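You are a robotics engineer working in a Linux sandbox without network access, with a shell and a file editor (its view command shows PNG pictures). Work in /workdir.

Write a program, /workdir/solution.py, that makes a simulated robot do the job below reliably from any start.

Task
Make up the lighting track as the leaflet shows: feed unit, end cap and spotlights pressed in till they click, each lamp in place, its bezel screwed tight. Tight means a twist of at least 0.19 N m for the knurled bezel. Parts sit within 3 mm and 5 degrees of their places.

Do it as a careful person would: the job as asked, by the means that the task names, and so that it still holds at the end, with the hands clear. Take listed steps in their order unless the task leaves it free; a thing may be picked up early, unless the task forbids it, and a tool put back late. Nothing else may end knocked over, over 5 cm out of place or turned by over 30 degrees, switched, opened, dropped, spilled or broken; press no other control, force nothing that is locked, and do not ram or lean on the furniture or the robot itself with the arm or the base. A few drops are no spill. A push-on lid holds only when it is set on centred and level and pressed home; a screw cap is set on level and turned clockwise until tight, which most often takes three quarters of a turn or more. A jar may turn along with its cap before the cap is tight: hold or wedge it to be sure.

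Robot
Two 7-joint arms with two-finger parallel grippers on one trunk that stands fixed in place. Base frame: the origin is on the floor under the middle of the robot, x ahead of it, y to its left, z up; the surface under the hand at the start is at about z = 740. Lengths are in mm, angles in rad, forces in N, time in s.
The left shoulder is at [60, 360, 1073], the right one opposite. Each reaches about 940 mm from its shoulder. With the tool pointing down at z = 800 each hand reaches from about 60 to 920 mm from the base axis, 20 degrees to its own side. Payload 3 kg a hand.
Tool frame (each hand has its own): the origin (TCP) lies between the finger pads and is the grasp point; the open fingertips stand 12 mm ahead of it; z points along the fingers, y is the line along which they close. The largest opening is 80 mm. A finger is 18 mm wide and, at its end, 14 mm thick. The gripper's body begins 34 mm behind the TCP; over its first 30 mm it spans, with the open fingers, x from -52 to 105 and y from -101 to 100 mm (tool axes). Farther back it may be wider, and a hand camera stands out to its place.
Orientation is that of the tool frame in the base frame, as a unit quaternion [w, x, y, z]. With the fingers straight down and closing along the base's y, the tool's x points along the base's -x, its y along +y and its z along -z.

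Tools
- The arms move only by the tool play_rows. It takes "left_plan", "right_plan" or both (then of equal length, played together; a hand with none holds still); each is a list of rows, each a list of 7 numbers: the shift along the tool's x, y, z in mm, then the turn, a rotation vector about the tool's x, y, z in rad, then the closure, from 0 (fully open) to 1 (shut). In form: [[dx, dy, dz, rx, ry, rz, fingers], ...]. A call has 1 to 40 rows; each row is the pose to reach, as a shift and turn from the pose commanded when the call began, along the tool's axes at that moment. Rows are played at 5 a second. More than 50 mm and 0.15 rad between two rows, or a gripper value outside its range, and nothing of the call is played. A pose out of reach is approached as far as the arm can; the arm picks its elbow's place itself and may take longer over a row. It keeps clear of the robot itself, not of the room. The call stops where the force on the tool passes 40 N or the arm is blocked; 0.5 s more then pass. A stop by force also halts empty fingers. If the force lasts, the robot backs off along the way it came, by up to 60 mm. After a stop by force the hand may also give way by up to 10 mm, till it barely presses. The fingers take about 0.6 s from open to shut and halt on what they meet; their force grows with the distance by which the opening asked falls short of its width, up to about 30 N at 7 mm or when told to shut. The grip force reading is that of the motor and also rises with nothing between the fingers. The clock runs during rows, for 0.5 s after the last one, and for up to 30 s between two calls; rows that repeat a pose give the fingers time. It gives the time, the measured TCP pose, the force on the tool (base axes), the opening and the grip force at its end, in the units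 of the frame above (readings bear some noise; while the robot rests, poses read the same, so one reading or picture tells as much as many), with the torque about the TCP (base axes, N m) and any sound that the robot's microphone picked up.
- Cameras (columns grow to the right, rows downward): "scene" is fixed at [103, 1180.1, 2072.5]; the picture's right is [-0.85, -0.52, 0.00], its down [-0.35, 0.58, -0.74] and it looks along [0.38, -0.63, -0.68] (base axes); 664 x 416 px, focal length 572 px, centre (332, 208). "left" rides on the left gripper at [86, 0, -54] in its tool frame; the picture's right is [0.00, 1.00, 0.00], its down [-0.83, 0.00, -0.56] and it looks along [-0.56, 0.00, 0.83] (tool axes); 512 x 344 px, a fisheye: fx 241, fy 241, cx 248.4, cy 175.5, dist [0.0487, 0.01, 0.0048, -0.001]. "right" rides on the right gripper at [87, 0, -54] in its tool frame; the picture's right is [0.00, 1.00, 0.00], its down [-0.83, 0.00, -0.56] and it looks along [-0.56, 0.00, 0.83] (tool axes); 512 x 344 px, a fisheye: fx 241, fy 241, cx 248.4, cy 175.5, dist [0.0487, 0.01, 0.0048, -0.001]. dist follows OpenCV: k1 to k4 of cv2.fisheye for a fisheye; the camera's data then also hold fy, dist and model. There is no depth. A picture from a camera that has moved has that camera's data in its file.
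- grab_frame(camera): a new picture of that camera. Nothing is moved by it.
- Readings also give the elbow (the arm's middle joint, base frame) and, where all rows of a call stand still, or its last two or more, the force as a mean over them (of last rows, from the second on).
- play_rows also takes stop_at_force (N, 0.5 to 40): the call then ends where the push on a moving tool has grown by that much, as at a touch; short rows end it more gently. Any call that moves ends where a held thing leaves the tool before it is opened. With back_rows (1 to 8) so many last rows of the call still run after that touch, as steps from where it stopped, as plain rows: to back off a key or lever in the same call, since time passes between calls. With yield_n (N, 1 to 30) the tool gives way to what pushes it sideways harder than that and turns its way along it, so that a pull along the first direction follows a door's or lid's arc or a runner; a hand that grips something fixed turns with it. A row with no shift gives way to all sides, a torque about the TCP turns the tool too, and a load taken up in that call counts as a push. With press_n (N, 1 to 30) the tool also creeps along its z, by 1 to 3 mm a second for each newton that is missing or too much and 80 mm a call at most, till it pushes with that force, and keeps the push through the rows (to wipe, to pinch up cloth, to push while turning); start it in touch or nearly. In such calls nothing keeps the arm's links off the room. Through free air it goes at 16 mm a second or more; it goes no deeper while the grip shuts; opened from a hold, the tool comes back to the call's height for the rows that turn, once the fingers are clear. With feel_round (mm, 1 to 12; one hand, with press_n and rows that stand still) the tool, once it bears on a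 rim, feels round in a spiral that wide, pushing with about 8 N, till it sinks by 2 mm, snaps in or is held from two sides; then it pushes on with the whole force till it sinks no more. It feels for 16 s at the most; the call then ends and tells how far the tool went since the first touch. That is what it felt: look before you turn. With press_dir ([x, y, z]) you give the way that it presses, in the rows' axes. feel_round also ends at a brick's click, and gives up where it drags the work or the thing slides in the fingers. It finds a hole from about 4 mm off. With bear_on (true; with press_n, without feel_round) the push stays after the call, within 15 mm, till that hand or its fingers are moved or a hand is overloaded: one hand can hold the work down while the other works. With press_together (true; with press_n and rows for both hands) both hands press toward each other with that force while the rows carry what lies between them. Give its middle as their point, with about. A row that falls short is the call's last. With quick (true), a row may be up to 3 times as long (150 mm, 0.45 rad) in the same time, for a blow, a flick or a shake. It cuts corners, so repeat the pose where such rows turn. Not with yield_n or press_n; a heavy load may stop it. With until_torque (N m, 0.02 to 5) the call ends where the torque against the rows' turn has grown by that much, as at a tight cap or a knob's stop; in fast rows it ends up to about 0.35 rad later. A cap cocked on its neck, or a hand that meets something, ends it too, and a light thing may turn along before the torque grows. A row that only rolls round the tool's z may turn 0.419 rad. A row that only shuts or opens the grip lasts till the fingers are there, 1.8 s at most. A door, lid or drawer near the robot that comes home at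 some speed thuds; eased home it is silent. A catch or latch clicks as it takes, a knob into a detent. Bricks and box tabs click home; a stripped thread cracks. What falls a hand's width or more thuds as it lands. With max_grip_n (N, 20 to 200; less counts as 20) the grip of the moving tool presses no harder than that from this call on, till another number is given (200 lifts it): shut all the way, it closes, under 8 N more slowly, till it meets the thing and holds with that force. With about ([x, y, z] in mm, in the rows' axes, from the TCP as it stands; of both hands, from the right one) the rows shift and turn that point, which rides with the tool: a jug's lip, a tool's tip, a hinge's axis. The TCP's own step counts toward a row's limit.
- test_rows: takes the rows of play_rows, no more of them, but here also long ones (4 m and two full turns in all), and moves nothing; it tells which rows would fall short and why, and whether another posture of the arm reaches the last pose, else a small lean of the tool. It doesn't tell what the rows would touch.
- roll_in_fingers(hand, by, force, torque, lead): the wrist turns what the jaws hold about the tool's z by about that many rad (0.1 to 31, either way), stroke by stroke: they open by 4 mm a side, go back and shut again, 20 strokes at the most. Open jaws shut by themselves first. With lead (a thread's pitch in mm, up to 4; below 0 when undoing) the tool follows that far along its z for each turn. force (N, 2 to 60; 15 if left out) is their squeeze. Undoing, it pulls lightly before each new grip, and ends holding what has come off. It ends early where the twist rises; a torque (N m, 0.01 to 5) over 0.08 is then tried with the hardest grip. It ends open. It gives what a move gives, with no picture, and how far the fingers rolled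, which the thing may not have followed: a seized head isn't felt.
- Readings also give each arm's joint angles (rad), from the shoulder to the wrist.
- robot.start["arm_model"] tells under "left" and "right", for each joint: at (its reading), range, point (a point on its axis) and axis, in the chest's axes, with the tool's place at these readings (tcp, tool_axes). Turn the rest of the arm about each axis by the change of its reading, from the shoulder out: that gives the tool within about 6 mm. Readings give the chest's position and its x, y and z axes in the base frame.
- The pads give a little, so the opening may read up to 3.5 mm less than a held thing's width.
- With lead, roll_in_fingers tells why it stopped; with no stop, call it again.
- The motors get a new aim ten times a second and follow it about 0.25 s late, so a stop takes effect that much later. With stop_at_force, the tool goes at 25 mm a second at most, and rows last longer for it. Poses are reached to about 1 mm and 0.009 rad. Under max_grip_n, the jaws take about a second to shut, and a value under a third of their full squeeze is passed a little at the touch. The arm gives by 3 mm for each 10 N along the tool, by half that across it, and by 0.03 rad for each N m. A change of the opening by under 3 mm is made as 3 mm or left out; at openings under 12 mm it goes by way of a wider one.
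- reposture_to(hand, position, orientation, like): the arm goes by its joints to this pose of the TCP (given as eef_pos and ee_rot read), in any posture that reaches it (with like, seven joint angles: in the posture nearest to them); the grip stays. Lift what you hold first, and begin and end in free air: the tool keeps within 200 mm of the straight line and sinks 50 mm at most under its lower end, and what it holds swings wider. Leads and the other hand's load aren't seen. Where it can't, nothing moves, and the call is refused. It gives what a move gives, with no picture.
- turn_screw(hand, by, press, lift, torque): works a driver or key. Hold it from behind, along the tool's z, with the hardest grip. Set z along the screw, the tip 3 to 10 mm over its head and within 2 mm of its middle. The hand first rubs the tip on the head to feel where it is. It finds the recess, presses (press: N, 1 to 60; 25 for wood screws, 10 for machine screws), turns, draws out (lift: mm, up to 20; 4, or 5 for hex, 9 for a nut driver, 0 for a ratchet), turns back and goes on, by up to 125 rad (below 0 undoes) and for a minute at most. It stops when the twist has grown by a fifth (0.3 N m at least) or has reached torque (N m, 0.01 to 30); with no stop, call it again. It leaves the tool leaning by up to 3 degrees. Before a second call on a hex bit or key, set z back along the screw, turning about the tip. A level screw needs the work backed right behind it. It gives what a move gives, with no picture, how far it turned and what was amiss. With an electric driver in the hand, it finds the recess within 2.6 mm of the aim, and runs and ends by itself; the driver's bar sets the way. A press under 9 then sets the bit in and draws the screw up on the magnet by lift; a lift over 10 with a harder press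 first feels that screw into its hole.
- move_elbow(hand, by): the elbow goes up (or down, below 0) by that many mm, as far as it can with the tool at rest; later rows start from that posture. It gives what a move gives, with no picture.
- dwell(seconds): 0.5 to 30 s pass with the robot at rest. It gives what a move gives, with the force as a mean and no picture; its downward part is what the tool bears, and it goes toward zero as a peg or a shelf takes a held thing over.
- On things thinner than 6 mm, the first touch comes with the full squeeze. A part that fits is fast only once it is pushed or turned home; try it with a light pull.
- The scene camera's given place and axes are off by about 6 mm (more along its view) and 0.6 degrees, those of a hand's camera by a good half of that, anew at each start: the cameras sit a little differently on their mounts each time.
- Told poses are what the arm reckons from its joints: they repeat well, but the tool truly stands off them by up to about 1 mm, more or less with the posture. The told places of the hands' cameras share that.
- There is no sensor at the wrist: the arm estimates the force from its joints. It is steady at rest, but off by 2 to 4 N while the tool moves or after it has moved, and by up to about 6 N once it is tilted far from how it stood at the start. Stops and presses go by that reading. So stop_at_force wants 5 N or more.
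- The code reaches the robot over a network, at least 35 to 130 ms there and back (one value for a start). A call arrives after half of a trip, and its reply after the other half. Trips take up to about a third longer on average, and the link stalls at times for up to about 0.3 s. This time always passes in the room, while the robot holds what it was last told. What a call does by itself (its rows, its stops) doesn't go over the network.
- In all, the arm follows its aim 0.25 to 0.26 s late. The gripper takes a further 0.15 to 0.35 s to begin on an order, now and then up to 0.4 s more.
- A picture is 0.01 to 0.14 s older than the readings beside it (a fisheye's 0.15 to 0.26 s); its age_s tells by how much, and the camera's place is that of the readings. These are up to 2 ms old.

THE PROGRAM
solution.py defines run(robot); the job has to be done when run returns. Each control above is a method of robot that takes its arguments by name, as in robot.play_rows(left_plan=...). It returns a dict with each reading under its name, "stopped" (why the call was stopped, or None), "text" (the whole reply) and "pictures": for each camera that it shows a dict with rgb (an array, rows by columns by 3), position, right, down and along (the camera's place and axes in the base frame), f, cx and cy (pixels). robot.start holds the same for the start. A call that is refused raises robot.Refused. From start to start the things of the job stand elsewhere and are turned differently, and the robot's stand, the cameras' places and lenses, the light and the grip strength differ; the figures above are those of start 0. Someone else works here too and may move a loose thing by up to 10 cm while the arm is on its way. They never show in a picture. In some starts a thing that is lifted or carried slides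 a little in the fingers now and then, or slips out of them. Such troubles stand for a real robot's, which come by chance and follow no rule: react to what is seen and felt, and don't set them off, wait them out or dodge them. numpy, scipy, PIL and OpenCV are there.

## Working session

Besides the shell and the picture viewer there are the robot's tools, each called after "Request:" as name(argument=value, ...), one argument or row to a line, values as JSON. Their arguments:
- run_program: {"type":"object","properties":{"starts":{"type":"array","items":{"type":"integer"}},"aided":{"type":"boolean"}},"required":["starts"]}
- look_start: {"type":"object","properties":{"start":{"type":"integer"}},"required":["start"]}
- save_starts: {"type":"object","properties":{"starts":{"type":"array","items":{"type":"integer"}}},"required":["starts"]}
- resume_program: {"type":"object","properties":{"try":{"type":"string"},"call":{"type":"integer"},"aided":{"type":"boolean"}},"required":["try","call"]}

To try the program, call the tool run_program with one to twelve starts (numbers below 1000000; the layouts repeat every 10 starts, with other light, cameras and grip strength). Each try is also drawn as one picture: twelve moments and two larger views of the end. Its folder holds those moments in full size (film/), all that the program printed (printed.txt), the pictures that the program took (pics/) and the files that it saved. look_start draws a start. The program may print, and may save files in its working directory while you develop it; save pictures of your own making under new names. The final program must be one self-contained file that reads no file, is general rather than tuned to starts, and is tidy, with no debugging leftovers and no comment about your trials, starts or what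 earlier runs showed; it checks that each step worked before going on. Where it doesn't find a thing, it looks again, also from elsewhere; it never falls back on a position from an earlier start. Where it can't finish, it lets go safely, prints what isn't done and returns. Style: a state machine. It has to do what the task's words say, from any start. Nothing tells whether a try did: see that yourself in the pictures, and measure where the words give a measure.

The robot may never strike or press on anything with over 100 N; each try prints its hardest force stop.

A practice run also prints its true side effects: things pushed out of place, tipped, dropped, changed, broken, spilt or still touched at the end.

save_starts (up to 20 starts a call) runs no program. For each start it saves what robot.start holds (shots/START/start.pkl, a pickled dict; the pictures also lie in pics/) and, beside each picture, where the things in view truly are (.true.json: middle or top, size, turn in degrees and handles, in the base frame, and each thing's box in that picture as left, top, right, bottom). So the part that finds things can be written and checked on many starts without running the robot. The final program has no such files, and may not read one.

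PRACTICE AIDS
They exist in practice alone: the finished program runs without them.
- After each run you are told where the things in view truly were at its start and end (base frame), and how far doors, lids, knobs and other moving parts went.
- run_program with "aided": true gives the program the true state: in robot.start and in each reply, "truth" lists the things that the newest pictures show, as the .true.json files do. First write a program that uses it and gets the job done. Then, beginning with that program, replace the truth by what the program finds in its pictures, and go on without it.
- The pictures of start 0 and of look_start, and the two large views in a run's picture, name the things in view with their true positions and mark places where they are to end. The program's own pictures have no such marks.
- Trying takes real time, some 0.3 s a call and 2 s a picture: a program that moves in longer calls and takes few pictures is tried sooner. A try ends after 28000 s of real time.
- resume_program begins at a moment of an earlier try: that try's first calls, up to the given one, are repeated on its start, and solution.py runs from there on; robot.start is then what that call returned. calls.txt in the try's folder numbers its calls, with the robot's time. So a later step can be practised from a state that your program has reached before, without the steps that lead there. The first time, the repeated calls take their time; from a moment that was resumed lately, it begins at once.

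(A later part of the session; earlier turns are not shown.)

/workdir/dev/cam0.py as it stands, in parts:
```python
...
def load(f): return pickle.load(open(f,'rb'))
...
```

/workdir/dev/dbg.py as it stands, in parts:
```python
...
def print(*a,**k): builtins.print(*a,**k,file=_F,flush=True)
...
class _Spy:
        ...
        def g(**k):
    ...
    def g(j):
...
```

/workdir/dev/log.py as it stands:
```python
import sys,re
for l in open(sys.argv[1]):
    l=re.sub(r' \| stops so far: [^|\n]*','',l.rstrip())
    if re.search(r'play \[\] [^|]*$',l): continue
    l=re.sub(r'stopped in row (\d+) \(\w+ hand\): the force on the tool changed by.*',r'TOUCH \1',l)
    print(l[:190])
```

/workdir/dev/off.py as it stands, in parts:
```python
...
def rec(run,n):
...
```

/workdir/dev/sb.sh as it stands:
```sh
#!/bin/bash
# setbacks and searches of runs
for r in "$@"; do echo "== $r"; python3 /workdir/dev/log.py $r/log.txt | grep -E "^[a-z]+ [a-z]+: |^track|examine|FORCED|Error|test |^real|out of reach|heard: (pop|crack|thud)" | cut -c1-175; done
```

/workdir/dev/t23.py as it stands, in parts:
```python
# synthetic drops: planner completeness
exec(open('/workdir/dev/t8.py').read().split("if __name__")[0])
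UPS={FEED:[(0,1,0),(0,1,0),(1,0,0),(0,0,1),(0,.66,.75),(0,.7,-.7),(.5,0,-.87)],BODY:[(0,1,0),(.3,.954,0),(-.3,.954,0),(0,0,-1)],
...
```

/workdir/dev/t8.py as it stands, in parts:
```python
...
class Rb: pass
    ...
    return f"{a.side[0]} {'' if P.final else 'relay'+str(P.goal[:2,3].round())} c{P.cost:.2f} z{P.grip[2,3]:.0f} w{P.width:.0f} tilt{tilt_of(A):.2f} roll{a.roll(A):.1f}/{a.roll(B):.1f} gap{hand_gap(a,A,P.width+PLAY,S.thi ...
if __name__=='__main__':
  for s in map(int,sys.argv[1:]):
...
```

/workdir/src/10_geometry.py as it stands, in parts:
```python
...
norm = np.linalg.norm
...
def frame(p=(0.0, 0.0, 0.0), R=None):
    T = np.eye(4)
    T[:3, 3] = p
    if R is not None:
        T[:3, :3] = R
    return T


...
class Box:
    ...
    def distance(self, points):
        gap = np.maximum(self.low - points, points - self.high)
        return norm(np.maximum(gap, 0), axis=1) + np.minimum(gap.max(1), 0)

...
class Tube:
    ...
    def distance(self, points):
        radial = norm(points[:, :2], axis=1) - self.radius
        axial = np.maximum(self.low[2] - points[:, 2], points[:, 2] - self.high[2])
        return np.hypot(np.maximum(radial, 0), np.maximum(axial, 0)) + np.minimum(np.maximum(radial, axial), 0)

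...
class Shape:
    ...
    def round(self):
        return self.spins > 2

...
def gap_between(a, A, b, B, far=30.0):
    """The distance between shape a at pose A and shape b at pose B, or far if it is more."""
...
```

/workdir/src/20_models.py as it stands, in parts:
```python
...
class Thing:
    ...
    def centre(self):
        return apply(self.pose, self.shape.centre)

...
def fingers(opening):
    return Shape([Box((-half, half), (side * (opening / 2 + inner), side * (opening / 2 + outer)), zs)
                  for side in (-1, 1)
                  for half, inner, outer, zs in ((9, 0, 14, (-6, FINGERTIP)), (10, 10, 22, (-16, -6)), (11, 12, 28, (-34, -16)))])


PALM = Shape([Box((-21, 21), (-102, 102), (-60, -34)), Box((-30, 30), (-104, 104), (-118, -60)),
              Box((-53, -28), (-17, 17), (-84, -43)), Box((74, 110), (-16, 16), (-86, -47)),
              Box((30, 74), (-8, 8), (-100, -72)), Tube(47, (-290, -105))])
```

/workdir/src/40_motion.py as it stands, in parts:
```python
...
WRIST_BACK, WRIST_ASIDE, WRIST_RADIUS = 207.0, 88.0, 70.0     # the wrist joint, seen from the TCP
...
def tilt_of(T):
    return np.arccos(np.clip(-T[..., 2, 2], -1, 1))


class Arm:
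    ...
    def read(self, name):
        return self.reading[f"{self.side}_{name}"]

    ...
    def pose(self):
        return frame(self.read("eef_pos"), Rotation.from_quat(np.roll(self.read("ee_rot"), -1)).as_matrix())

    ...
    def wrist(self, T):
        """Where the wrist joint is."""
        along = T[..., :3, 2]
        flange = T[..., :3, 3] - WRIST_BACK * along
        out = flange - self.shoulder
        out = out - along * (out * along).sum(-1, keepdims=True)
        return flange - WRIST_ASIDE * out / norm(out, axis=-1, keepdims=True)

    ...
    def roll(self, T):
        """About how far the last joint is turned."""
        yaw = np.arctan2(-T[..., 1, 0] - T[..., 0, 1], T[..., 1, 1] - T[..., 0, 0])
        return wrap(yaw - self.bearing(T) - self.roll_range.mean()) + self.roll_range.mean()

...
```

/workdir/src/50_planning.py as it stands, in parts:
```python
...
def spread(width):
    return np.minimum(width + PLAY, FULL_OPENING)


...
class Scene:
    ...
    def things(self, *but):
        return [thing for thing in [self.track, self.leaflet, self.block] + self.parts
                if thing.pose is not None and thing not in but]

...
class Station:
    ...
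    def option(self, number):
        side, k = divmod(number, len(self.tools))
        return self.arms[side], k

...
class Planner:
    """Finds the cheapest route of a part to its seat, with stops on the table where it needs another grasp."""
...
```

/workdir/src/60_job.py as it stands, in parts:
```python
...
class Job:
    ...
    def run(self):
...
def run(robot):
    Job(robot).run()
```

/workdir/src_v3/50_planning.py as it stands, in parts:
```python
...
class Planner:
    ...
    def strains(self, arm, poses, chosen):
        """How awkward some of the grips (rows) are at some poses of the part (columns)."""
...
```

Request:
run_program(
  starts=[44,45,46,47,48,49,50,51,52,53,56,58],
  aided=true,
)

```text
start 44: the program ran to its end; ended at 847 s after 273 calls; force stops 0; side effects: none; picture: runs/017_start44/film.png
truly, at the start (base frame, mm): lamp module middle [615.0, -78.0, 756.0], turned -121.0 degrees; lamp module middle [651.0, -288.0, 756.0], turned -58.0 degrees; lamp module middle [713.0, -145.0, 756.0], turned -112.0 degrees; track feed unit middle [742.0, 447.0, 778.0], turned -119.0 degrees; track end cap middle [671.0, -2.0, 754.0], turned -87.0 degrees; spotlight body middle [864.0, 488.0, 806.0], turned -119.0 degrees; knurled bezel middle [773.0, -267.0, 754.0], turned -91.0 degrees; spotlight body middle [789.0, 531.0, 806.0], turned -119.0 degrees; knurled bezel middle [805.0, -181.0, 754.0], turned -94.0 degrees; spotlight body middle [817.0, 405.0, 806.0], turned -119.0 degrees; knurled bezel middle [809.0, -102.0, 754.0], turned -103.0 degrees; leaflet middle [1021.0, 65.0, 873.0], turned -109.0 degrees; slotted block middle [803.0, 468.0, 751.0], turned -119.0 degrees
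truly, at the end (base frame, mm): lamp module middle [725.0, 215.0, 876.0], turned -96.0 degrees; lamp module middle [725.0, 125.0, 876.0], turned -19.0 degrees; lamp module middle [724.0, 35.0, 876.0], turned -104.0 degrees; track feed unit middle [725.0, 305.0, 792.0], turned -90.0 degrees; track end cap middle [725.0, -39.0, 774.0], turned -89.0 degrees; spotlight body middle [725.0, 215.0, 820.0], turned -90.0 degrees; knurled bezel middle [725.0, 215.0, 883.0], turned -62.0 degrees; spotlight body middle [725.0, 125.0, 820.0], turned -89.0 degrees; knurled bezel middle [725.0, 125.0, 883.0], turned -78.0 degrees; spotlight body middle [725.0, 35.0, 820.0], turned -91.0 degrees; knurled bezel middle [725.0, 35.0, 883.0], turned -117.0 degrees
/workdir/runs/017_start44 undone [] setbacks {'black spotlight': 1}

start 45: the program ran to its end; ended at 869 s after 280 calls; force stops 0; side effects: none; picture: runs/017_start45/film.png
truly, at the start (base frame, mm): lamp module middle [666.0, -199.0, 756.0], turned -71.0 degrees; lamp module middle [731.0, -237.0, 756.0], turned -101.0 degrees; lamp module middle [623.0, -106.0, 756.0], turned -127.0 degrees; track feed unit middle [616.0, 475.0, 778.0], turned -106.0 degrees; track end cap middle [814.0, 90.0, 754.0], turned -82.0 degrees; spotlight body middle [724.0, 545.0, 806.0], turned -106.0 degrees; knurled bezel middle [840.0, -265.0, 754.0], turned -87.0 degrees; spotlight body middle [642.0, 568.0, 806.0], turned -106.0 degrees; knurled bezel middle [804.0, -187.0, 754.0], turned -97.0 degrees; spotlight body middle [698.0, 452.0, 806.0], turned -106.0 degrees; knurled bezel middle [815.0, -88.0, 754.0], turned -70.0 degrees; leaflet middle [996.0, 58.0, 873.0], turned -94.0 degrees
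truly, at the end (base frame, mm): lamp module middle [724.0, 215.0, 876.0], turned -32.0 degrees; lamp module middle [725.0, 124.0, 876.0], turned -63.0 degrees; lamp module middle [724.0, 35.0, 876.0], turned -120.0 degrees; track feed unit middle [725.0, 305.0, 792.0], turned -90.0 degrees; track end cap middle [725.0, -40.0, 774.0], turned -90.0 degrees; spotlight body middle [725.0, 215.0, 820.0], turned -90.0 degrees; knurled bezel middle [725.0, 215.0, 883.0], turned -63.0 degrees; spotlight body middle [725.0, 125.0, 820.0], turned -90.0 degrees; knurled bezel middle [725.0, 125.0, 883.0], turned -23.0 degrees; spotlight body middle [725.0, 35.0, 820.0], turned -91.0 degrees; knurled bezel middle [725.0, 35.0, 883.0], turned -38.0 degrees; slotted block middle [670.0, 510.0, 751.0], turned -106.0 degrees
/workdir/runs/017_start45 undone [] setbacks {}

start 46: the program ran to its end; ended at 747 s after 242 calls; force stops 0; side effects: none; picture: runs/017_start46/film.png
truly, at the start (base frame, mm): lamp module middle [645.0, 10.0, 756.0], turned -118.0 degrees; lamp module middle [666.0, -77.0, 756.0], turned -74.0 degrees; lamp module middle [586.0, 95.0, 756.0], turned -86.0 degrees; track feed unit middle [567.0, 597.0, 778.0], turned -123.0 degrees; track end cap middle [676.0, 127.0, 754.0], turned -68.0 degrees; spotlight body middle [692.0, 630.0, 806.0], turned -123.0 degrees; knurled bezel middle [802.0, -107.0, 754.0], turned -107.0 degrees; spotlight body middle [620.0, 677.0, 806.0], turned -123.0 degrees; knurled bezel middle [743.0, -12.0, 754.0], turned -58.0 degrees; spotlight body middle [639.0, 550.0, 806.0], turned -123.0 degrees; knurled bezel middle [904.0, 196.0, 754.0], turned -115.0 degrees
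truly, at the end (base frame, mm): lamp module middle [725.0, 415.0, 876.0], turned -81.0 degrees; lamp module middle [724.0, 325.0, 876.0], turned -36.0 degrees; lamp module middle [725.0, 235.0, 876.0], turned -64.0 degrees; track feed unit middle [725.0, 505.0, 792.0], turned -90.0 degrees; track end cap middle [725.0, 160.0, 774.0], turned -91.0 degrees; spotlight body middle [725.0, 415.0, 820.0], turned -90.0 degrees; knurled bezel middle [725.0, 415.0, 883.0], turned -32.0 degrees; spotlight body middle [725.0, 325.0, 820.0], turned -90.0 degrees; knurled bezel middle [725.0, 325.0, 883.0], turned -56.0 degrees; spotlight body middle [725.0, 235.0, 820.0], turned -90.0 degrees; knurled bezel middle [725.0, 235.0, 883.0], turned -112.0 degrees; slotted block middle [630.0, 614.0, 751.0], turned -123.0 degrees
/workdir/runs/017_start46 undone [] setbacks {}

start 47: the program ran to its end; ended at 1870 s after 460 calls; force stops 0; side effects: none; picture: runs/017_start47/film.png
truly, at the start (base frame, mm): lamp module middle [607.0, -138.0, 756.0], turned -53.0 degrees; lamp module middle [601.0, -281.0, 756.0], turned -68.0 degrees; lamp module middle [681.0, -122.0, 756.0], turned -66.0 degrees; track feed unit middle [822.0, 433.0, 778.0], turned -105.0 degrees; track end cap middle [823.0, 5.0, 754.0], turned -103.0 degrees; spotlight body middle [931.0, 503.0, 806.0], turned -105.0 degrees; knurled bezel middle [799.0, -312.0, 754.0], turned -71.0 degrees; spotlight body middle [848.0, 526.0, 806.0], turned -105.0 degrees; knurled bezel middle [757.0, -213.0, 754.0], turned -71.0 degrees; spotlight body middle [905.0, 410.0, 806.0], turned -105.0 degrees; knurled bezel middle [767.0, -92.0, 754.0], turned -78.0 degrees; leaflet middle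 [1025.0, 118.0, 873.0], turned -83.0 degrees; slotted block middle [876.0, 468.0, 751.0], turned -105.0 degrees
truly, at the end (base frame, mm): lamp module middle [607.0, -138.0, 756.0], turned -53.0 degrees; lamp module middle [725.0, 125.0, 876.0], turned -24.0 degrees; lamp module middle [726.0, 34.0, 876.0], turned -59.0 degrees; track feed unit middle [725.0, 305.0, 792.0], turned -90.0 degrees; track end cap middle [725.0, -40.0, 774.0], turned -91.0 degrees; spotlight body middle [830.0, 153.0, 766.0], turned 170.0 degrees; knurled bezel middle [799.0, -312.0, 754.0], turned -71.0 degrees; spotlight body middle [725.0, 125.0, 820.0], turned -90.0 degrees; knurled bezel middle [725.0, 125.0, 883.0], turned -41.0 degrees; spotlight body middle [725.0, 35.0, 820.0], turned -90.0 degrees; knurled bezel middle [725.0, 35.0, 883.0], turned -25.0 degrees
/workdir/runs/017_start47 undone ['black spotlight', 'orange lamp', 'black bezel'] setbacks {'black spotlight': 24}

start 48: the program ran to its end; ended at 877 s after 277 calls; force stops 0; side effects: none; picture: runs/017_start48/film.png
truly, at the start (base frame, mm): lamp module middle [685.0, -201.0, 756.0], turned -66.0 degrees; lamp module middle [658.0, -278.0, 756.0], turned -71.0 degrees; lamp module middle [610.0, -134.0, 756.0], turned -73.0 degrees; track feed unit middle [727.0, 411.0, 778.0], turned -111.0 degrees; track end cap middle [830.0, 89.0, 754.0], turned -115.0 degrees; spotlight body middle [842.0, 470.0, 806.0], turned -111.0 degrees; knurled bezel middle [911.0, -151.0, 754.0], turned -127.0 degrees; spotlight body middle [761.0, 501.0, 806.0], turned -111.0 degrees; knurled bezel middle [798.0, -222.0, 754.0], turned -85.0 degrees; spotlight body middle [807.0, 380.0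, 806.0], turned -111.0 degrees; knurled bezel middle [794.0, -100.0, 754.0], turned -64.0 degrees
truly, at the end (base frame, mm): lamp module middle [725.0, 215.0, 876.0], turned -34.0 degrees; lamp module middle [725.0, 125.0, 876.0], turned -44.0 degrees; lamp module middle [725.0, 35.0, 876.0], turned -66.0 degrees; track feed unit middle [725.0, 305.0, 792.0], turned -90.0 degrees; track end cap middle [725.0, -40.0, 774.0], turned -89.0 degrees; spotlight body middle [725.0, 215.0, 820.0], turned -90.0 degrees; knurled bezel middle [725.0, 215.0, 883.0], turned 87.0 degrees; spotlight body middle [725.0, 125.0, 820.0], turned -90.0 degrees; knurled bezel middle [725.0, 125.0, 883.0], turned -64.0 degrees; spotlight body middle [725.0, 35.0, 820.0], turned -90.0 degrees; knurled bezel middle [725.0, 35.0, 883.0], turned -42.0 degrees
/workdir/runs/017_start48 undone [] setbacks {'orange lamp': 1, 'pink lamp': 1}

start 49: the program ran to its end; ended at 836 s after 270 calls; force stops 0; side effects: none; picture: runs/017_start49/film.png
truly, at the start (base frame, mm): lamp module middle [694.0, -201.0, 756.0], turned -115.0 degrees; lamp module middle [614.0, -170.0, 756.0], turned -80.0 degrees; lamp module middle [586.0, -102.0, 756.0], turned -76.0 degrees; track feed unit middle [819.0, 336.0, 778.0], turned -59.0 degrees; track end cap middle [819.0, 120.0, 754.0], turned -109.0 degrees; spotlight body middle [844.0, 463.0, 806.0], turned -59.0 degrees; knurled bezel middle [881.0, -234.0, 754.0], turned -115.0 degrees; spotlight body middle [770.0, 419.0, 806.0], turned -59.0 degrees; knurled bezel middle [767.0, -237.0, 754.0], turned -88.0 degrees; spotlight body middle [893.0, 380.0, 806.0], turned -59.0 degrees; knurled bezel middle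 [776.0, -128.0, 754.0], turned -90.0 degrees; slotted block middle [831.0, 400.0, 751.0], turned -59.0 degrees
truly, at the end (base frame, mm): lamp module middle [724.0, 215.0, 876.0], turned -85.0 degrees; lamp module middle [725.0, 125.0, 876.0], turned -58.0 degrees; lamp module middle [724.0, 36.0, 876.0], turned -60.0 degrees; track feed unit middle [725.0, 305.0, 792.0], turned -90.0 degrees; track end cap middle [725.0, -39.0, 774.0], turned -92.0 degrees; spotlight body middle [725.0, 215.0, 820.0], turned -90.0 degrees; knurled bezel middle [725.0, 215.0, 883.0], turned -85.0 degrees; spotlight body middle [725.0, 125.0, 820.0], turned -90.0 degrees; knurled bezel middle [725.0, 125.0, 883.0], turned -66.0 degrees; spotlight body middle [725.0, 35.0, 820.0], turned -90.0 degrees; knurled bezel middle [725.0, 35.0, 883.0], turned -61.0 degrees
/workdir/runs/017_start49 undone [] setbacks {'end cap': 1}

start 50: the program ran to its end; ended at 1046 s after 347 calls; force stops 0; side effects: none; picture: runs/017_start50/film.png
truly, at the start (base frame, mm): lamp module middle [658.0, -232.0, 756.0], turned -94.0 degrees; lamp module middle [677.0, -299.0, 756.0], turned -120.0 degrees; lamp module middle [612.0, -39.0, 756.0], turned -120.0 degrees; track feed unit middle [815.0, 389.0, 778.0], turned -90.0 degrees; track end cap middle [697.0, -73.0, 754.0], turned -115.0 degrees; spotlight body middle [901.0, 485.0, 806.0], turned -90.0 degrees; knurled bezel middle [786.0, -325.0, 754.0], turned -93.0 degrees; spotlight body middle [815.0, 485.0, 806.0], turned -90.0 degrees; knurled bezel middle [758.0, -174.0, 754.0], turned -96.0 degrees; spotlight body middle [901.0, 389.0, 806.0], turned -90.0 degrees; knurled bezel middle [877.0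, 16.0, 754.0], turned -73.0 degrees
truly, at the end (base frame, mm): lamp module middle [725.0, 214.0, 876.0], turned -55.0 degrees; lamp module middle [725.0, 125.0, 876.0], turned -46.0 degrees; lamp module middle [725.0, 35.0, 876.0], turned -119.0 degrees; track feed unit middle [725.0, 305.0, 792.0], turned -90.0 degrees; track end cap middle [725.0, -40.0, 774.0], turned -90.0 degrees; spotlight body middle [725.0, 215.0, 820.0], turned -89.0 degrees; knurled bezel middle [725.0, 215.0, 883.0], turned -38.0 degrees; spotlight body middle [725.0, 125.0, 820.0], turned -90.0 degrees; knurled bezel middle [725.0, 125.0, 883.0], turned -81.0 degrees; spotlight body middle [725.0, 35.0, 820.0], turned -90.0 degrees; knurled bezel middle [725.0, 35.0, 883.0], turned 83.0 degrees
/workdir/runs/017_start50 undone [] setbacks {'end cap': 3}

start 51: the program ran to its end; ended at 859 s after 277 calls; force stops 0; side effects: none; picture: runs/017_start51/film.png
truly, at the start (base frame, mm): lamp module middle [594.0, -140.0, 756.0], turned -64.0 degrees; lamp module middle [701.0, -229.0, 756.0], turned -83.0 degrees; lamp module middle [675.0, -68.0, 756.0], turned -63.0 degrees; track feed unit middle [684.0, 442.0, 778.0], turned -70.0 degrees; track end cap middle [841.0, -5.0, 754.0], turned -113.0 degrees; spotlight body middle [731.0, 562.0, 806.0], turned -70.0 degrees; knurled bezel middle [729.0, -318.0, 754.0], turned -88.0 degrees; spotlight body middle [651.0, 532.0, 806.0], turned -70.0 degrees; knurled bezel middle [703.0, -146.0, 754.0], turned -74.0 degrees; spotlight body middle [765.0, 472.0, 806.0], turned -70.0 degrees; knurled bezel middle [808.0, -136.0, 754.0], turned -75.0 degrees; slotted block middle [708.0, 502.0, 751.0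], turned -70.0 degrees
truly, at the end (base frame, mm): lamp module middle [725.0, 215.0, 876.0], turned -34.0 degrees; lamp module middle [725.0, 125.0, 876.0], turned -67.0 degrees; lamp module middle [725.0, 34.0, 876.0], turned -84.0 degrees; track feed unit middle [725.0, 305.0, 792.0], turned -90.0 degrees; track end cap middle [725.0, -40.0, 774.0], turned -89.0 degrees; spotlight body middle [725.0, 215.0, 820.0], turned -90.0 degrees; knurled bezel middle [725.0, 215.0, 883.0], turned -27.0 degrees; spotlight body middle [725.0, 125.0, 820.0], turned -90.0 degrees; knurled bezel middle [725.0, 125.0, 883.0], turned -64.0 degrees; spotlight body middle [725.0, 35.0, 820.0], turned -90.0 degrees; knurled bezel middle [725.0, 35.0, 883.0], turned -60.0 degrees; slotted block middle [708.0, 502.0, 751.0], turned -70.0 degrees
/workdir/runs/017_start51 undone [] setbacks {'white bezel': 1}

start 52: the program ran to its end; ended at 789 s after 259 calls; force stops 0; side effects: none; picture: runs/017_start52/film.png
truly, at the start (base frame, mm): lamp module middle [599.0, -76.0, 756.0], turned -105.0 degrees; lamp module middle [661.0, -252.0, 756.0], turned -56.0 degrees; lamp module middle [700.0, -109.0, 756.0], turned -71.0 degrees; track feed unit middle [750.0, 460.0, 778.0], turned -120.0 degrees; track end cap middle [808.0, 42.0, 754.0], turned -103.0 degrees; spotlight body middle [872.0, 500.0, 806.0], turned -120.0 degrees; knurled bezel middle [818.0, -285.0, 754.0], turned -116.0 degrees; spotlight body middle [798.0, 543.0, 806.0], turned -120.0 degrees; knurled bezel middle [807.0, -197.0, 754.0], turned -107.0 degrees; spotlight body middle [824.0, 417.0, 806.0], turned -120.0 degrees; knurled bezel middle [801.0, -80.0, 754.0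], turned -90.0 degrees
truly, at the end (base frame, mm): lamp module middle [725.0, 214.0, 876.0], turned -82.0 degrees; lamp module middle [725.0, 125.0, 876.0], turned -20.0 degrees; lamp module middle [726.0, 34.0, 876.0], turned -64.0 degrees; track feed unit middle [725.0, 305.0, 792.0], turned -90.0 degrees; track end cap middle [725.0, -40.0, 774.0], turned -90.0 degrees; spotlight body middle [725.0, 215.0, 820.0], turned -90.0 degrees; knurled bezel middle [725.0, 215.0, 883.0], turned -84.0 degrees; spotlight body middle [725.0, 125.0, 820.0], turned -90.0 degrees; knurled bezel middle [725.0, 125.0, 883.0], turned -122.0 degrees; spotlight body middle [725.0, 35.0, 820.0], turned -90.0 degrees; knurled bezel middle [725.0, 35.0, 883.0], turned -60.0 degrees
/workdir/runs/017_start52 undone [] setbacks {}

start 53: the program ran to its end; ended at 1492 s after 492 calls; force stops 0; side effects: none; picture: runs/017_start53/film.png
truly, at the start (base frame, mm): lamp module middle [647.0, -26.0, 756.0], turned -82.0 degrees; lamp module middle [667.0, -141.0, 756.0], turned -62.0 degrees; lamp module middle [725.0, -48.0, 756.0], turned -76.0 degrees; track feed unit middle [681.0, 528.0, 778.0], turned -53.0 degrees; track end cap middle [809.0, 130.0, 754.0], turned -83.0 degrees; spotlight body middle [692.0, 657.0, 806.0], turned -53.0 degrees; knurled bezel middle [808.0, -204.0, 754.0], turned -79.0 degrees; spotlight body middle [623.0, 605.0, 806.0], turned -53.0 degrees; knurled bezel middle [803.0, -100.0, 754.0], turned -59.0 degrees; spotlight body middle [750.0, 580.0, 806.0], turned -53.0 degrees; knurled bezel middle [817.0, -5.0, 754.0], turned -88.0 degrees; slotted block middle [687.0, 593.0, 751.0], turned -53.0 degrees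; leaflet middle [1000.0, 279.0, 873.0], turned -107.0 degrees
truly, at the end (base frame, mm): lamp module middle [725.0, 314.0, 876.0], turned -73.0 degrees; lamp module middle [725.0, 225.0, 876.0], turned -39.0 degrees; lamp module middle [725.0, 136.0, 876.0], turned -73.0 degrees; track feed unit middle [725.0, 405.0, 792.0], turned -90.0 degrees; track end cap middle [725.0, 60.0, 774.0], turned -91.0 degrees; spotlight body middle [725.0, 315.0, 820.0], turned -90.0 degrees; knurled bezel middle [725.0, 315.0, 883.0], turned -33.0 degrees; spotlight body middle [725.0, 225.0, 820.0], turned -90.0 degrees; knurled bezel middle [725.0, 225.0, 883.0], turned -51.0 degrees; spotlight body middle [725.0, 135.0, 820.0], turned -90.0 degrees; knurled bezel middle [875.0, 37.0, 754.0], turned -88.0 degrees; slotted block middle [687.0, 593.0, 751.0], turned -53.0 degrees
/workdir/runs/017_start53 undone ['gold bezel'] setbacks {'gold bezel': 24}

start 56: the program ran to its end; ended at 732 s after 237 calls; force stops 0; side effects: none; picture: runs/017_start56/film.png
truly, at the start (base frame, mm): lamp module middle [645.0, 10.0, 756.0], turned -118.0 degrees; lamp module middle [666.0, -77.0, 756.0], turned -74.0 degrees; lamp module middle [586.0, 95.0, 756.0], turned -86.0 degrees; track feed unit middle [567.0, 597.0, 778.0], turned -123.0 degrees; track end cap middle [676.0, 127.0, 754.0], turned -68.0 degrees; spotlight body middle [692.0, 630.0, 806.0], turned -123.0 degrees; knurled bezel middle [802.0, -107.0, 754.0], turned -107.0 degrees; spotlight body middle [620.0, 677.0, 806.0], turned -123.0 degrees; knurled bezel middle [743.0, -12.0, 754.0], turned -58.0 degrees; spotlight body middle [639.0, 550.0, 806.0], turned -123.0 degrees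; knurled bezel middle [904.0, 196.0, 754.0], turned -115.0 degrees
truly, at the end (base frame, mm): lamp module middle [725.0, 415.0, 876.0], turned -81.0 degrees; lamp module middle [725.0, 324.0, 876.0], turned -36.0 degrees; lamp module middle [725.0, 234.0, 876.0], turned -63.0 degrees; track feed unit middle [725.0, 505.0, 792.0], turned -90.0 degrees; track end cap middle [725.0, 160.0, 774.0], turned -90.0 degrees; spotlight body middle [725.0, 415.0, 820.0], turned -90.0 degrees; knurled bezel middle [725.0, 415.0, 883.0], turned -40.0 degrees; spotlight body middle [725.0, 325.0, 820.0], turned -90.0 degrees; knurled bezel middle [725.0, 325.0, 883.0], turned -57.0 degrees; spotlight body middle [725.0, 235.0, 820.0], turned -90.0 degrees; knurled bezel middle [725.0, 235.0, 883.0], turned -113.0 degrees; slotted block middle [630.0, 614.0, 751.0], turned -123.0 degrees
/workdir/runs/017_start56 undone [] setbacks {}

start 58: the program ran to its end; ended at 975 s after 317 calls; force stops 0; side effects: none; picture: runs/017_start58/film.png
truly, at the start (base frame, mm): lamp module middle [685.0, -201.0, 756.0], turned -66.0 degrees; lamp module middle [658.0, -278.0, 756.0], turned -71.0 degrees; lamp module middle [610.0, -134.0, 756.0], turned -73.0 degrees; track feed unit middle [727.0, 411.0, 778.0], turned -111.0 degrees; track end cap middle [830.0, 89.0, 754.0], turned -115.0 degrees; spotlight body middle [842.0, 470.0, 806.0], turned -111.0 degrees; knurled bezel middle [911.0, -151.0, 754.0], turned -127.0 degrees; spotlight body middle [761.0, 501.0, 806.0], turned -111.0 degrees; knurled bezel middle [798.0, -222.0, 754.0], turned -85.0 degrees; spotlight body middle [807.0, 380.0, 806.0], turned -111.0 degrees; knurled bezel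 middle [794.0, -100.0, 754.0], turned -64.0 degrees; slotted block middle [784.0, 440.0, 751.0], turned -111.0 degrees
truly, at the end (base frame, mm): lamp module middle [725.0, 215.0, 876.0], turned -29.0 degrees; lamp module middle [726.0, 125.0, 876.0], turned -33.0 degrees; lamp module middle [724.0, 35.0, 876.0], turned -64.0 degrees; track feed unit middle [725.0, 305.0, 792.0], turned -90.0 degrees; track end cap middle [725.0, -40.0, 774.0], turned -91.0 degrees; spotlight body middle [725.0, 215.0, 820.0], turned -90.0 degrees; knurled bezel middle [725.0, 215.0, 883.0], turned 112.0 degrees; spotlight body middle [725.0, 125.0, 820.0], turned -90.0 degrees; knurled bezel middle [725.0, 125.0, 883.0], turned -61.0 degrees; spotlight body middle [725.0, 35.0, 820.0], turned -90.0 degrees; knurled bezel middle [725.0, 35.0, 883.0], turned -30.0 degrees
/workdir/runs/017_start58 undone [] setbacks {'pink lamp': 1, 'gold bezel': 1}
```

```bash
cd /workdir; for s in 47 53; do python3 dev/log.py runs/017_start$s/log.txt | grep -E "^APPROACH|^[a-z]+ [a-z]+: |examine|find |Error" | cut -c1-165 | awk '!seen[substr($0,1,22)]++ || /APPROACH/' | sed -n '3,22p'; done; dev/sb.sh runs/017_start{44,48,49,50,51,58} | grep -v "^real"
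```

```text
APPROACH white spotlight #62 t163.2 left seat at[847.  525.7 762. ] c0.46 z81 w52.0 tilt0.08/0.08 roll-0.1/0.7 up1.00/1.00 cpu64
    find black spotlight v19 False
APPROACH gold spotlight #78 t221.8 left seat at[904.9 410.8 762. ] c1.18 z81 w52.0 tilt0.31/0.31 roll0.2/1.0 up1.00/1.00 cpu71
APPROACH black spotlight #94 t258.9 left seat at[930.3 503.  762. ] c2.87 z89 w52.0 tilt0.63/0.63 roll-0.6/0.1 up1.00/1.00 cpu77
black spotlight: it has slipped out of the fingers
    examine black spotlight v27-30 near[824. 144. 765.] q0.85 [829.7 152.5 763.4] err[-0.3 -0.5 -2.6] yaw0.1 tilt90.3/90 cpu27
black spotlight: no grasp is in reach and clear
APPROACH green lamp #135 t409.6 right seat at[ 681.1 -122.4  740. ] c0.03 z26 w38.0 tilt0.00/0.01 roll0.0/-0.0 up1.00/1.00 cpu175
APPROACH pink lamp #149 t464.5 right [580.  -0.] at[ 601.8 -281.1  740. ] c1.58 z26 w38.0 tilt0.00/0.00 roll-0.0/0.1 up1.00/1.00 cpu177
    find white bezel v44 False
APPROACH pink lamp #161 t489.8 left seat at[580.1   0.2 740.1] c0.02 z26 w38.0 tilt0.00/0.01 roll-0.0/-0.0 up1.00/1.00 cpu179
APPROACH gold bezel #175 t518.5 right seat at[764.1 -92.  740. ] c0.11 z18 w56.0 tilt0.00/0.01 roll-0.8/-0.0 up1.00/1.00 cpu181
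APPROACH white bezel #196 t626.4 right [560.  20.] at[ 756.6 -210.8  740. ] c1.55 z18 w56.0 tilt0.00/0.00 roll0.1/0.0 up1.00/1.00 cpu184
APPROACH white bezel #208 t652.1 left seat at[560.1  20.1 740.1] c0.04 z18 w56.0 tilt0.00/0.01 roll-0.1/-0.2 up1.00/1.00 cpu185
APPROACH black spotlight #410 t1598.5 left [476.  199.9] at[837.3 195.9 763.6] c9.36 z57 w52.0 tilt0.47/0.49 roll-1.5/0.4 up-0.00/-0.00 cpu722
APPROACH white spotlight #63 t165.4 left seat at[622.6 606.1 762. ] c0.01 z81 w52.0 tilt0.00/0.00 roll-0.0/-0.1 up1.00/1.00 cpu63
    find gold spotlight v19 False
APPROACH gold spotlight #78 t218.4 left seat at[749.7 579.6 762. ] c0.07 z81 w52.0 tilt0.00/0.00 roll-0.3/-0.3 up1.00/1.00 cpu67
APPROACH black spotlight #95 t255.7 left seat at[691.6 656.6 762. ] c0.11 z81 w52.0 tilt0.00/0.00 roll-0.5/-0.6 up1.00/1.00 cpu70
APPROACH orange lamp #111 t288.7 left seat at[646.5 -27.  740. ] c0.04 z26 w38.0 tilt0.00/0.00 roll0.3/-0.1 up1.00/1.00 cpu72
APPROACH green lamp #124 t315.9 left seat at[725.6 -48.9 740. ] c0.21 z26 w38.0 tilt0.00/0.00 roll0.0/-0.1 up1.00/1.00 cpu74
APPROACH pink lamp #137 t340.3 left seat at[ 666.1 -141.4  740. ] c0.29 z26 w38.0 tilt0.00/0.00 roll0.0/-0.1 up1.00/1.00 cpu76
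APPROACH black bezel #150 t365.7 right [640. -80.] at[ 808.1 -204.7  740. ] c1.54 z18 w56.0 tilt0.00/0.00 roll-0.1/-0.1 up1.00/1.00 cpu84
APPROACH black bezel #163 t403.0 left seat at[640.6 -79.9 740.1] c0.01 z18 w56.0 tilt0.00/0.00 roll-0.0/-0.1 up1.00/1.00 cpu90
APPROACH white bezel #184 t513.8 right [620. -60.] at[ 803.5 -101.5  740. ] c1.88 z18 w56.0 tilt0.08/0.08 roll0.1/0.0 up1.00/1.00 cpu96
APPROACH white bezel #198 t554.0 left seat at[620.8 -60.  740.1] c0.05 z18 w56.0 tilt0.00/0.00 roll-0.0/-0.5 up1.00/1.00 cpu101
APPROACH gold bezel #220 t661.2 right [660. -80.] at[817.5  -5.3 740. ] c2.65 z18 w56.0 tilt0.31/0.32 roll-0.2/-0.0 up1.00/1.00 cpu104
    find gold bezel v47 True [876.1  36.7 740. ] err[ 1.1 -0.3  0.4] tilt0.0/0
gold bezel: no grasp is in reach and clear
    examine gold bezel v49-52 near[864.  40. 765.] q0.83 [874.5  36.9 754.5] err[-0.5 -0.1  0.5] tilt0.6/0 cpu8
== runs/017_start44
black spotlight: it isn't where it was
    examine black spotlight v27-30 near[940. 500. 765.] q0.77 [865.1 488.9 805.2] err[ 1.1  0.9 -0.8] yaw-0.4 tilt0.8/0 cpu29
== runs/017_start48
orange lamp: the fingers closed to 0 mm
pink lamp: it has slipped out of the fingers
    examine pink lamp v38-41 near[ 628. -204.  765.] q0.94 [ 631.3 -201.5  755.5] err[ 0.3  0.5 -0.5] tilt1.0/0 cpu7
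== runs/017_start49
end cap: it doesn't show on its seat
    examine end cap v20-23 near[719.2 -38.5 765. ] q0.72 [724.6 -40.3 774.7] err[-0.4 -1.3  0.7] yaw1.5 tilt1.7/0 cpu50
== runs/017_start50
end cap: it doesn't click
end cap: it doesn't click
    examine end cap v20-23 near[560.  96. 765.] q0.87 [559.4  98.1 753.4] err[-0.6 -0.9 -0.6] yaw-0.1 tilt0.4/0 cpu41
end cap: it doesn't click
== runs/017_start51
    #242 l play [] z932.8 F[-2.4, -0.7, -0.5] Mz-0.17 w45.5 g0.1 | heard: thud | stopped in row 10 (left hand): the held thing left the tool; the commanded pose is now the mea
white bezel: it has slipped out of the fingers
    examine white bezel v51-54 near[ 568. -168.  765.] q0.81 [ 573.  -170.1  755.1] err[ 1.  -0.1  1.1] tilt0.5/0 cpu8
== runs/017_start58
pink lamp: it has slipped out of the fingers
    examine pink lamp v40-43 near[ 588. -128.  765.] q0.94 [ 588.3 -127.   756.5] err[ 0.3 -1.   0.5] tilt0.7/0 cpu7
gold bezel: it has slipped out of the fingers
    examine gold bezel v49-52 near[796. -88. 765.] q0.86 [802.7 -83.2 754.7] err[-0.3 -0.2  0.7] tilt1.0/0 cpu9
```

```bash
cd /workdir && export OMP_NUM_THREADS=1 OPENBLAS_NUM_THREADS=1; python3 dev/log.py runs/017_start47/log.txt | sed -n '/APPROACH black spotlight #410/,$p' | cut -c1-170 | head -12
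cat > dev/t24.py <<'EOF'
exec(open('/workdir/dev/t8.py').read().split("if __name__")[0])
import collections
def why(run,n,name,pose=None):
    s=int(run.split('start')[1]); rb=Rb(); rb.start=pickle.load(open(f'/workdir/shots/{s%10+10}/start.pkl','rb')); arms=[Arm(rb,h) for h in('left','right')]
    v,r,S=rec(run,n); P=next(p for p in S.parts if p.name==name)
    if pose is not None: P.pose=pose
    P.tumbled=True
    return arms,S,P
def report(arms,S,P):
    st=Planner(S,arms,P).start; out=[]
    print(P.name,P.centre(),P.pose[:3,2],len(st.numbers),'leaflet',S.leaflet.pose[:3,3],S.leaflet.pose[:3,0])
    for num in st.numbers[::max(1,len(st.numbers)//300)]:
        a,k=st.option(num)
        for i in np.nonzero(st.strains[num]<np.inf)[0]:
            T=st.poses[i]@st.tools[k]; g={}
            for t in S.things(P):
                if norm(t.centre()-T[:3,3])>400: continue
                g[t.name+' palm']=gap_between(PALM,T,t.shape,t.pose); g[t.name+' wrist']=t.shape.distance(t.pose,a.wrist(T)[None])[0]-WRIST_RADIUS
                g[t.name+' finger']=gap_between(fingers(round(spread(st.widths[k]))),T,t.shape,t.pose)
            out.append((round(min(g.values())),min(g,key=g.get),a.side,round(tilt_of(T),2),round(float(a.roll(T)),1),T[:3,3].round(),round(norm(a.wrist(T)-a.shoulder))))
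    for o in sorted(out,key=lambda o:-o[0])[:6]: print('  ',*o)
if __name__=='__main__':
    report(*why('017_start53',49,'gold bezel',frame((875,37,740))))
    report(*why('017_start47',44,'black spotlight'))
EOF
timeout 500 python3 dev/t24.py
```

```text
APPROACH black spotlight #410 t1598.5 left [476.  199.9] at[837.3 195.9 763.6] c9.36 z57 w52.0 tilt0.47/0.49 roll-1.5/0.4 up-0.00/-0.00 cpu722
    judge black spotlight v137 q0.68 d[-1.6 -8.1  0. ] err[-2.2 -8.5 -2.6] yaw-0.3 tilt90.3/90
black spotlight: no grasp is in reach and clear
  recover #412
  search #413
    examine black spotlight v139-142 near[828. 144. 765.] q0.85 [829.8 152.6 763.5] err[-0.2 -0.4 -2.5] yaw0.1 tilt90.3/90 cpu28
black spotlight: no grasp is in reach and clear
  recover #424
  search #424
    examine black spotlight v144-147 near[828. 144. 765.] q0.84 [829.7 152.8 763.5] err[-0.3 -0.2 -2.5] yaw0.0 tilt90.3/90 cpu24
black spotlight: no grasp is in reach and clear
  recover #435
gold bezel [875.    37.   754.35] [0. 0. 1.] 35 leaflet [905. 313. 740.] [-0.31 -0.95  0.  ]
   -8 gold spotlight wrist left 0.71 -2.5 [865.  34. 768.] 712
   -8 gold spotlight wrist left 0.79 -2.5 [865.  34. 768.] 709
   -8 gold spotlight wrist left 0.86 -2.5 [865.  34. 768.] 706
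   -8 gold spotlight wrist left 0.94 -2.5 [865.  34. 768.] 704
   -9 gold spotlight wrist left 1.02 -2.5 [868.  35. 766.] 705
   -11 gold spotlight wrist left 0.79 -2.5 [870.  36. 766.] 713
black spotlight [829.6  152.59 763.28] [-0.17 -0.99 -0.01] 359 leaflet [924. 112. 740.] [ 0.08 -1.    0.  ]
   -1 white spotlight palm left 0.63 -1.5 [825. 132. 771.] 696
   -1 track palm left 0.56 -1.5 [827. 140. 767.] 695
   -1 track palm left 0.56 1.6 [827. 140. 767.] 695
   -1 white spotlight palm left 0.63 1.6 [825. 132. 771.] 696
   -2 white spotlight palm left 0.56 -1.5 [825. 132. 771.] 694
   -2 white spotlight palm left 0.41 -1.5 [826. 136. 771.] 690
```

```bash
cd /workdir && python3 dev/log.py runs/017_start50/log.txt | sed -n '/APPROACH end cap/,/APPROACH gold bezel/p' | cut -c1-170 | head -64;  python3 dev/log.py runs/017_start49/log.txt | sed -n '/APPROACH end cap/,/examine/p' | cut -c1-170
```

```text
APPROACH end cap #46 t136.9 right seat at[698.5 -70.1 755. ] c0.19 z14 w35.4 tilt0.00/0.00 roll0.7/1.1 up1.00/1.00 cpu41
    judge end cap v16 q0.88 d[1.1 0.9 0. ] err[ 0.9  0.2 -0.2] yaw0.4 tilt0.0/0
  grip #50
    #52 r play [8.0] z768.6 F[1.4, 0.6, 3.0] Mz0.24 w51.2 g0.1
    width 35.3 force 30.9 hold[-4.  -0.  13.6]
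  carry #53
  insert #54
    fit insert v17 q0.98 d[0.8 0.6 0.8] rot[0. 0. 0.] at[725.5 150.2 740.7]
    #57 r play [6.0] z789.7 F[-0.3, 0.4, 2.8] Mz0.17 w35.3 g31.8 | TOUCH 14
    #58 r play [6.0] z789.6 F[-0.8, 1.2, 7.0] Mz0.16 w35.3 g30.9
  press #58
    #59 r play [26.0] z789.7 F[-2.1, 1.0, 6.2] Mz0.13 w35.3 g30.7 | TOUCH 11
    #60 r play [32.0] z789.7 F[-3.2, 1.5, 5.1] Mz0.26 w35.3 g30.6 | TOUCH 14
    #61 r play [10.0] z794.6 F[0.2, 1.5, -1.7] Mz-0.05 w35.3 g30.8
end cap: it doesn't click
  recover #61
  carry #62
  insert #63
    held v18 q0.77 d[-0.1  0.1  0.2] rot[-0.  -0.1  0.3] err[-0.   0.  -0.2] yaw-0.1 tilt0.3/0
    fit insert v18 q0.98 d[0.8 0.7 0.8] rot[ 0. -0.  0.] at[725.6 150.3 740.7]
    #67 r play [6.0] z790.2 F[1.6, 1.0, 2.4] Mz0.14 w35.3 g31.1 | TOUCH 13
    #68 r play [6.0] z790.0 F[0.7, 1.4, 6.5] Mz0.14 w35.3 g31.1
  press #68
    #69 r play [26.0] z789.2 F[1.2, 0.5, 5.1] Mz0.23 w35.3 g30.6 | TOUCH 11
    #70 r play [32.0] z789.2 F[1.5, 0.6, 5.9] Mz0.16 w35.3 g30.8 | TOUCH 13
    #71 r play [10.0] z793.0 F[7.6, 3.8, -1.8] Mz-0.02 w35.3 g30.9
end cap: it doesn't click
  recover #71
  carry #72
  set_down #73
    #74 r play [6.0] z769.0 F[1.2, 0.4, -0.5] Mz0.24 w35.3 g31.0 | TOUCH 27
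    #75 r play [6.0] z768.9 F[1.5, 0.9, -0.9] Mz0.28 w35.3 g30.5 | TOUCH 4
  search #77
    examine end cap v20-23 near[560.  96. 765.] q0.87 [559.4  98.1 753.4] err[-0.6 -0.9 -0.6] yaw-0.1 tilt0.4/0 cpu41
APPROACH end cap #89 t236.6 right seat at[559.4 102.1 754.6] c0.15 z14 w30.6 tilt0.01/0.00 roll-0.7/-0.4 up1.00/1.00 cpu84
    judge end cap v24 q0.89 d[1.4 1.3 0. ] err[ 0.8  0.3 -0.6] yaw1.0 tilt0.4/0
  grip #93
    #95 r play [8.0] z768.5 F[1.9, -0.7, 1.4] Mz0.31 w46.2 g0.1
    width 30.4 force 30.8 hold[ 0.   3.9 14.1]
  carry #96
  insert #97
    fit insert v25 q0.95 d[1.2 0.6 1. ] rot[-0. -0.  0.] at[725.9 150.2 740.9]
    #101 r play [6.0] z790.0 F[-0.2, 0.6, 0.7] Mz0.15 w30.4 g31.3 | TOUCH 14
    #102 r play [6.0] z789.9 F[-0.5, 0.3, 4.2] Mz0.14 w30.4 g30.9
  press #102
    #103 r play [26.0] z789.0 F[-0.4, -0.1, 3.3] Mz0.05 w30.4 g30.9 | TOUCH 11
    #104 r play [32.0] z789.2 F[-2.5, -1.4, 4.9] Mz0.15 w30.4 g31.2 | TOUCH 12
    #105 r play [10.0] z794.1 F[-0.3, 0.8, -0.9] Mz-0.19 w30.4 g31.1
end cap: it doesn't click
  recover #105
  carry #106
  insert #107
    held v26 q0.70 d[ 0.5 -0.2 -0.2] rot[ 0.  -0.2 -0.2] err[0.8 0.1 0.2] yaw0.4 tilt0.4/0
    fit insert v26 q0.92 d[1.2 0.4 0.9] rot[-0.1 -0.   0. ] at[725.9 149.9 740.8]
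    #112 r play [6.0] z790.2 F[0.8, 0.5, 1.2] Mz0.13 w30.4 g31.2 | TOUCH 13
    #113 r play [6.0] z790.0 F[0.3, 0.4, 4.5] Mz0.1 w30.4 g31.0
  press #113
    #114 r play [26.0] z788.9 F[-0.4, -0.3, 3.8] Mz0.27 w30.4 g30.6 | heard: snap | TOUCH 10
  check #115
    fit check v27 q0.88 d[ 0.5  0.5 -1.4] rot[-0.1  0.1  0.2] err[1.2 0.5 0.2] yaw0.2 tilt0.1/0
APPROACH gold bezel #117 t318.3 left [520.  80.] at[876.2  16.1 740. ] c5.20 z26 w56.0 tilt0.71/0.71 roll-3.1/0.0 up1.00/1.00 cpu106
APPROACH end cap #46 t132.2 left seat at[821.2 125.9 755. ] c0.43 z14 w30.6 tilt0.08/0.08 roll-0.0/0.5 up1.00/1.00 cpu37
    judge end cap v16 q0.87 d[-1.4 -1.6  0. ] err[-0.6  0.5 -0.2] yaw-0.4 tilt0.0/0
  grip #49
    #51 l play [8.0] z769.6 F[0.0, 0.9, 2.1] Mz0.09 w46.3 g0.0
    width 30.2 force 31.0 hold[ 1.   4.  14.5]
  carry #52
  insert #53
    fit insert v17 q0.34 d[0.1 0.8 0.9] rot[-0.  0. -0.] at[723.1 150.8 739.9]
    #56 l play [6.0] z805.6 F[-0.8, 0.3, 1.2] Mz-0.03 w30.2 g31.3 | TOUCH 5
    #57 l play [6.0] z799.2 F[3.2, 1.3, 1.5] Mz-0.03 w30.2 g31.3 | TOUCH 6
    #58 l play [6.0] z798.7 F[2.4, 0.9, 1.6] Mz-0.12 w30.2 g31.4 | TOUCH 4
    #59 l play [14.0] z790.8 F[6.0, -0.6, 7.1] Mz0.12 w30.2 g30.8
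  press #59
    #60 l play [26.0] z789.7 F[-2.8, 1.9, 3.9] Mz0.01 w30.2 g30.3 | heard: snap | TOUCH 11
  check #61
    fit check v18 q0.44 d[-1.3  1.6 -0.6] rot[ 0.  -0.1 -1.1] err[-5.8  0.5 -1.5] yaw0.2 tilt0.3/0
end cap: it doesn't show on its seat
  recover #63
  search #64
    examine end cap v20-23 near[719.2 -38.5 765. ] q0.72 [724.6 -40.3 774.7] err[-0.4 -1.3  0.7] yaw1.5 tilt1.7/0 cpu50
```

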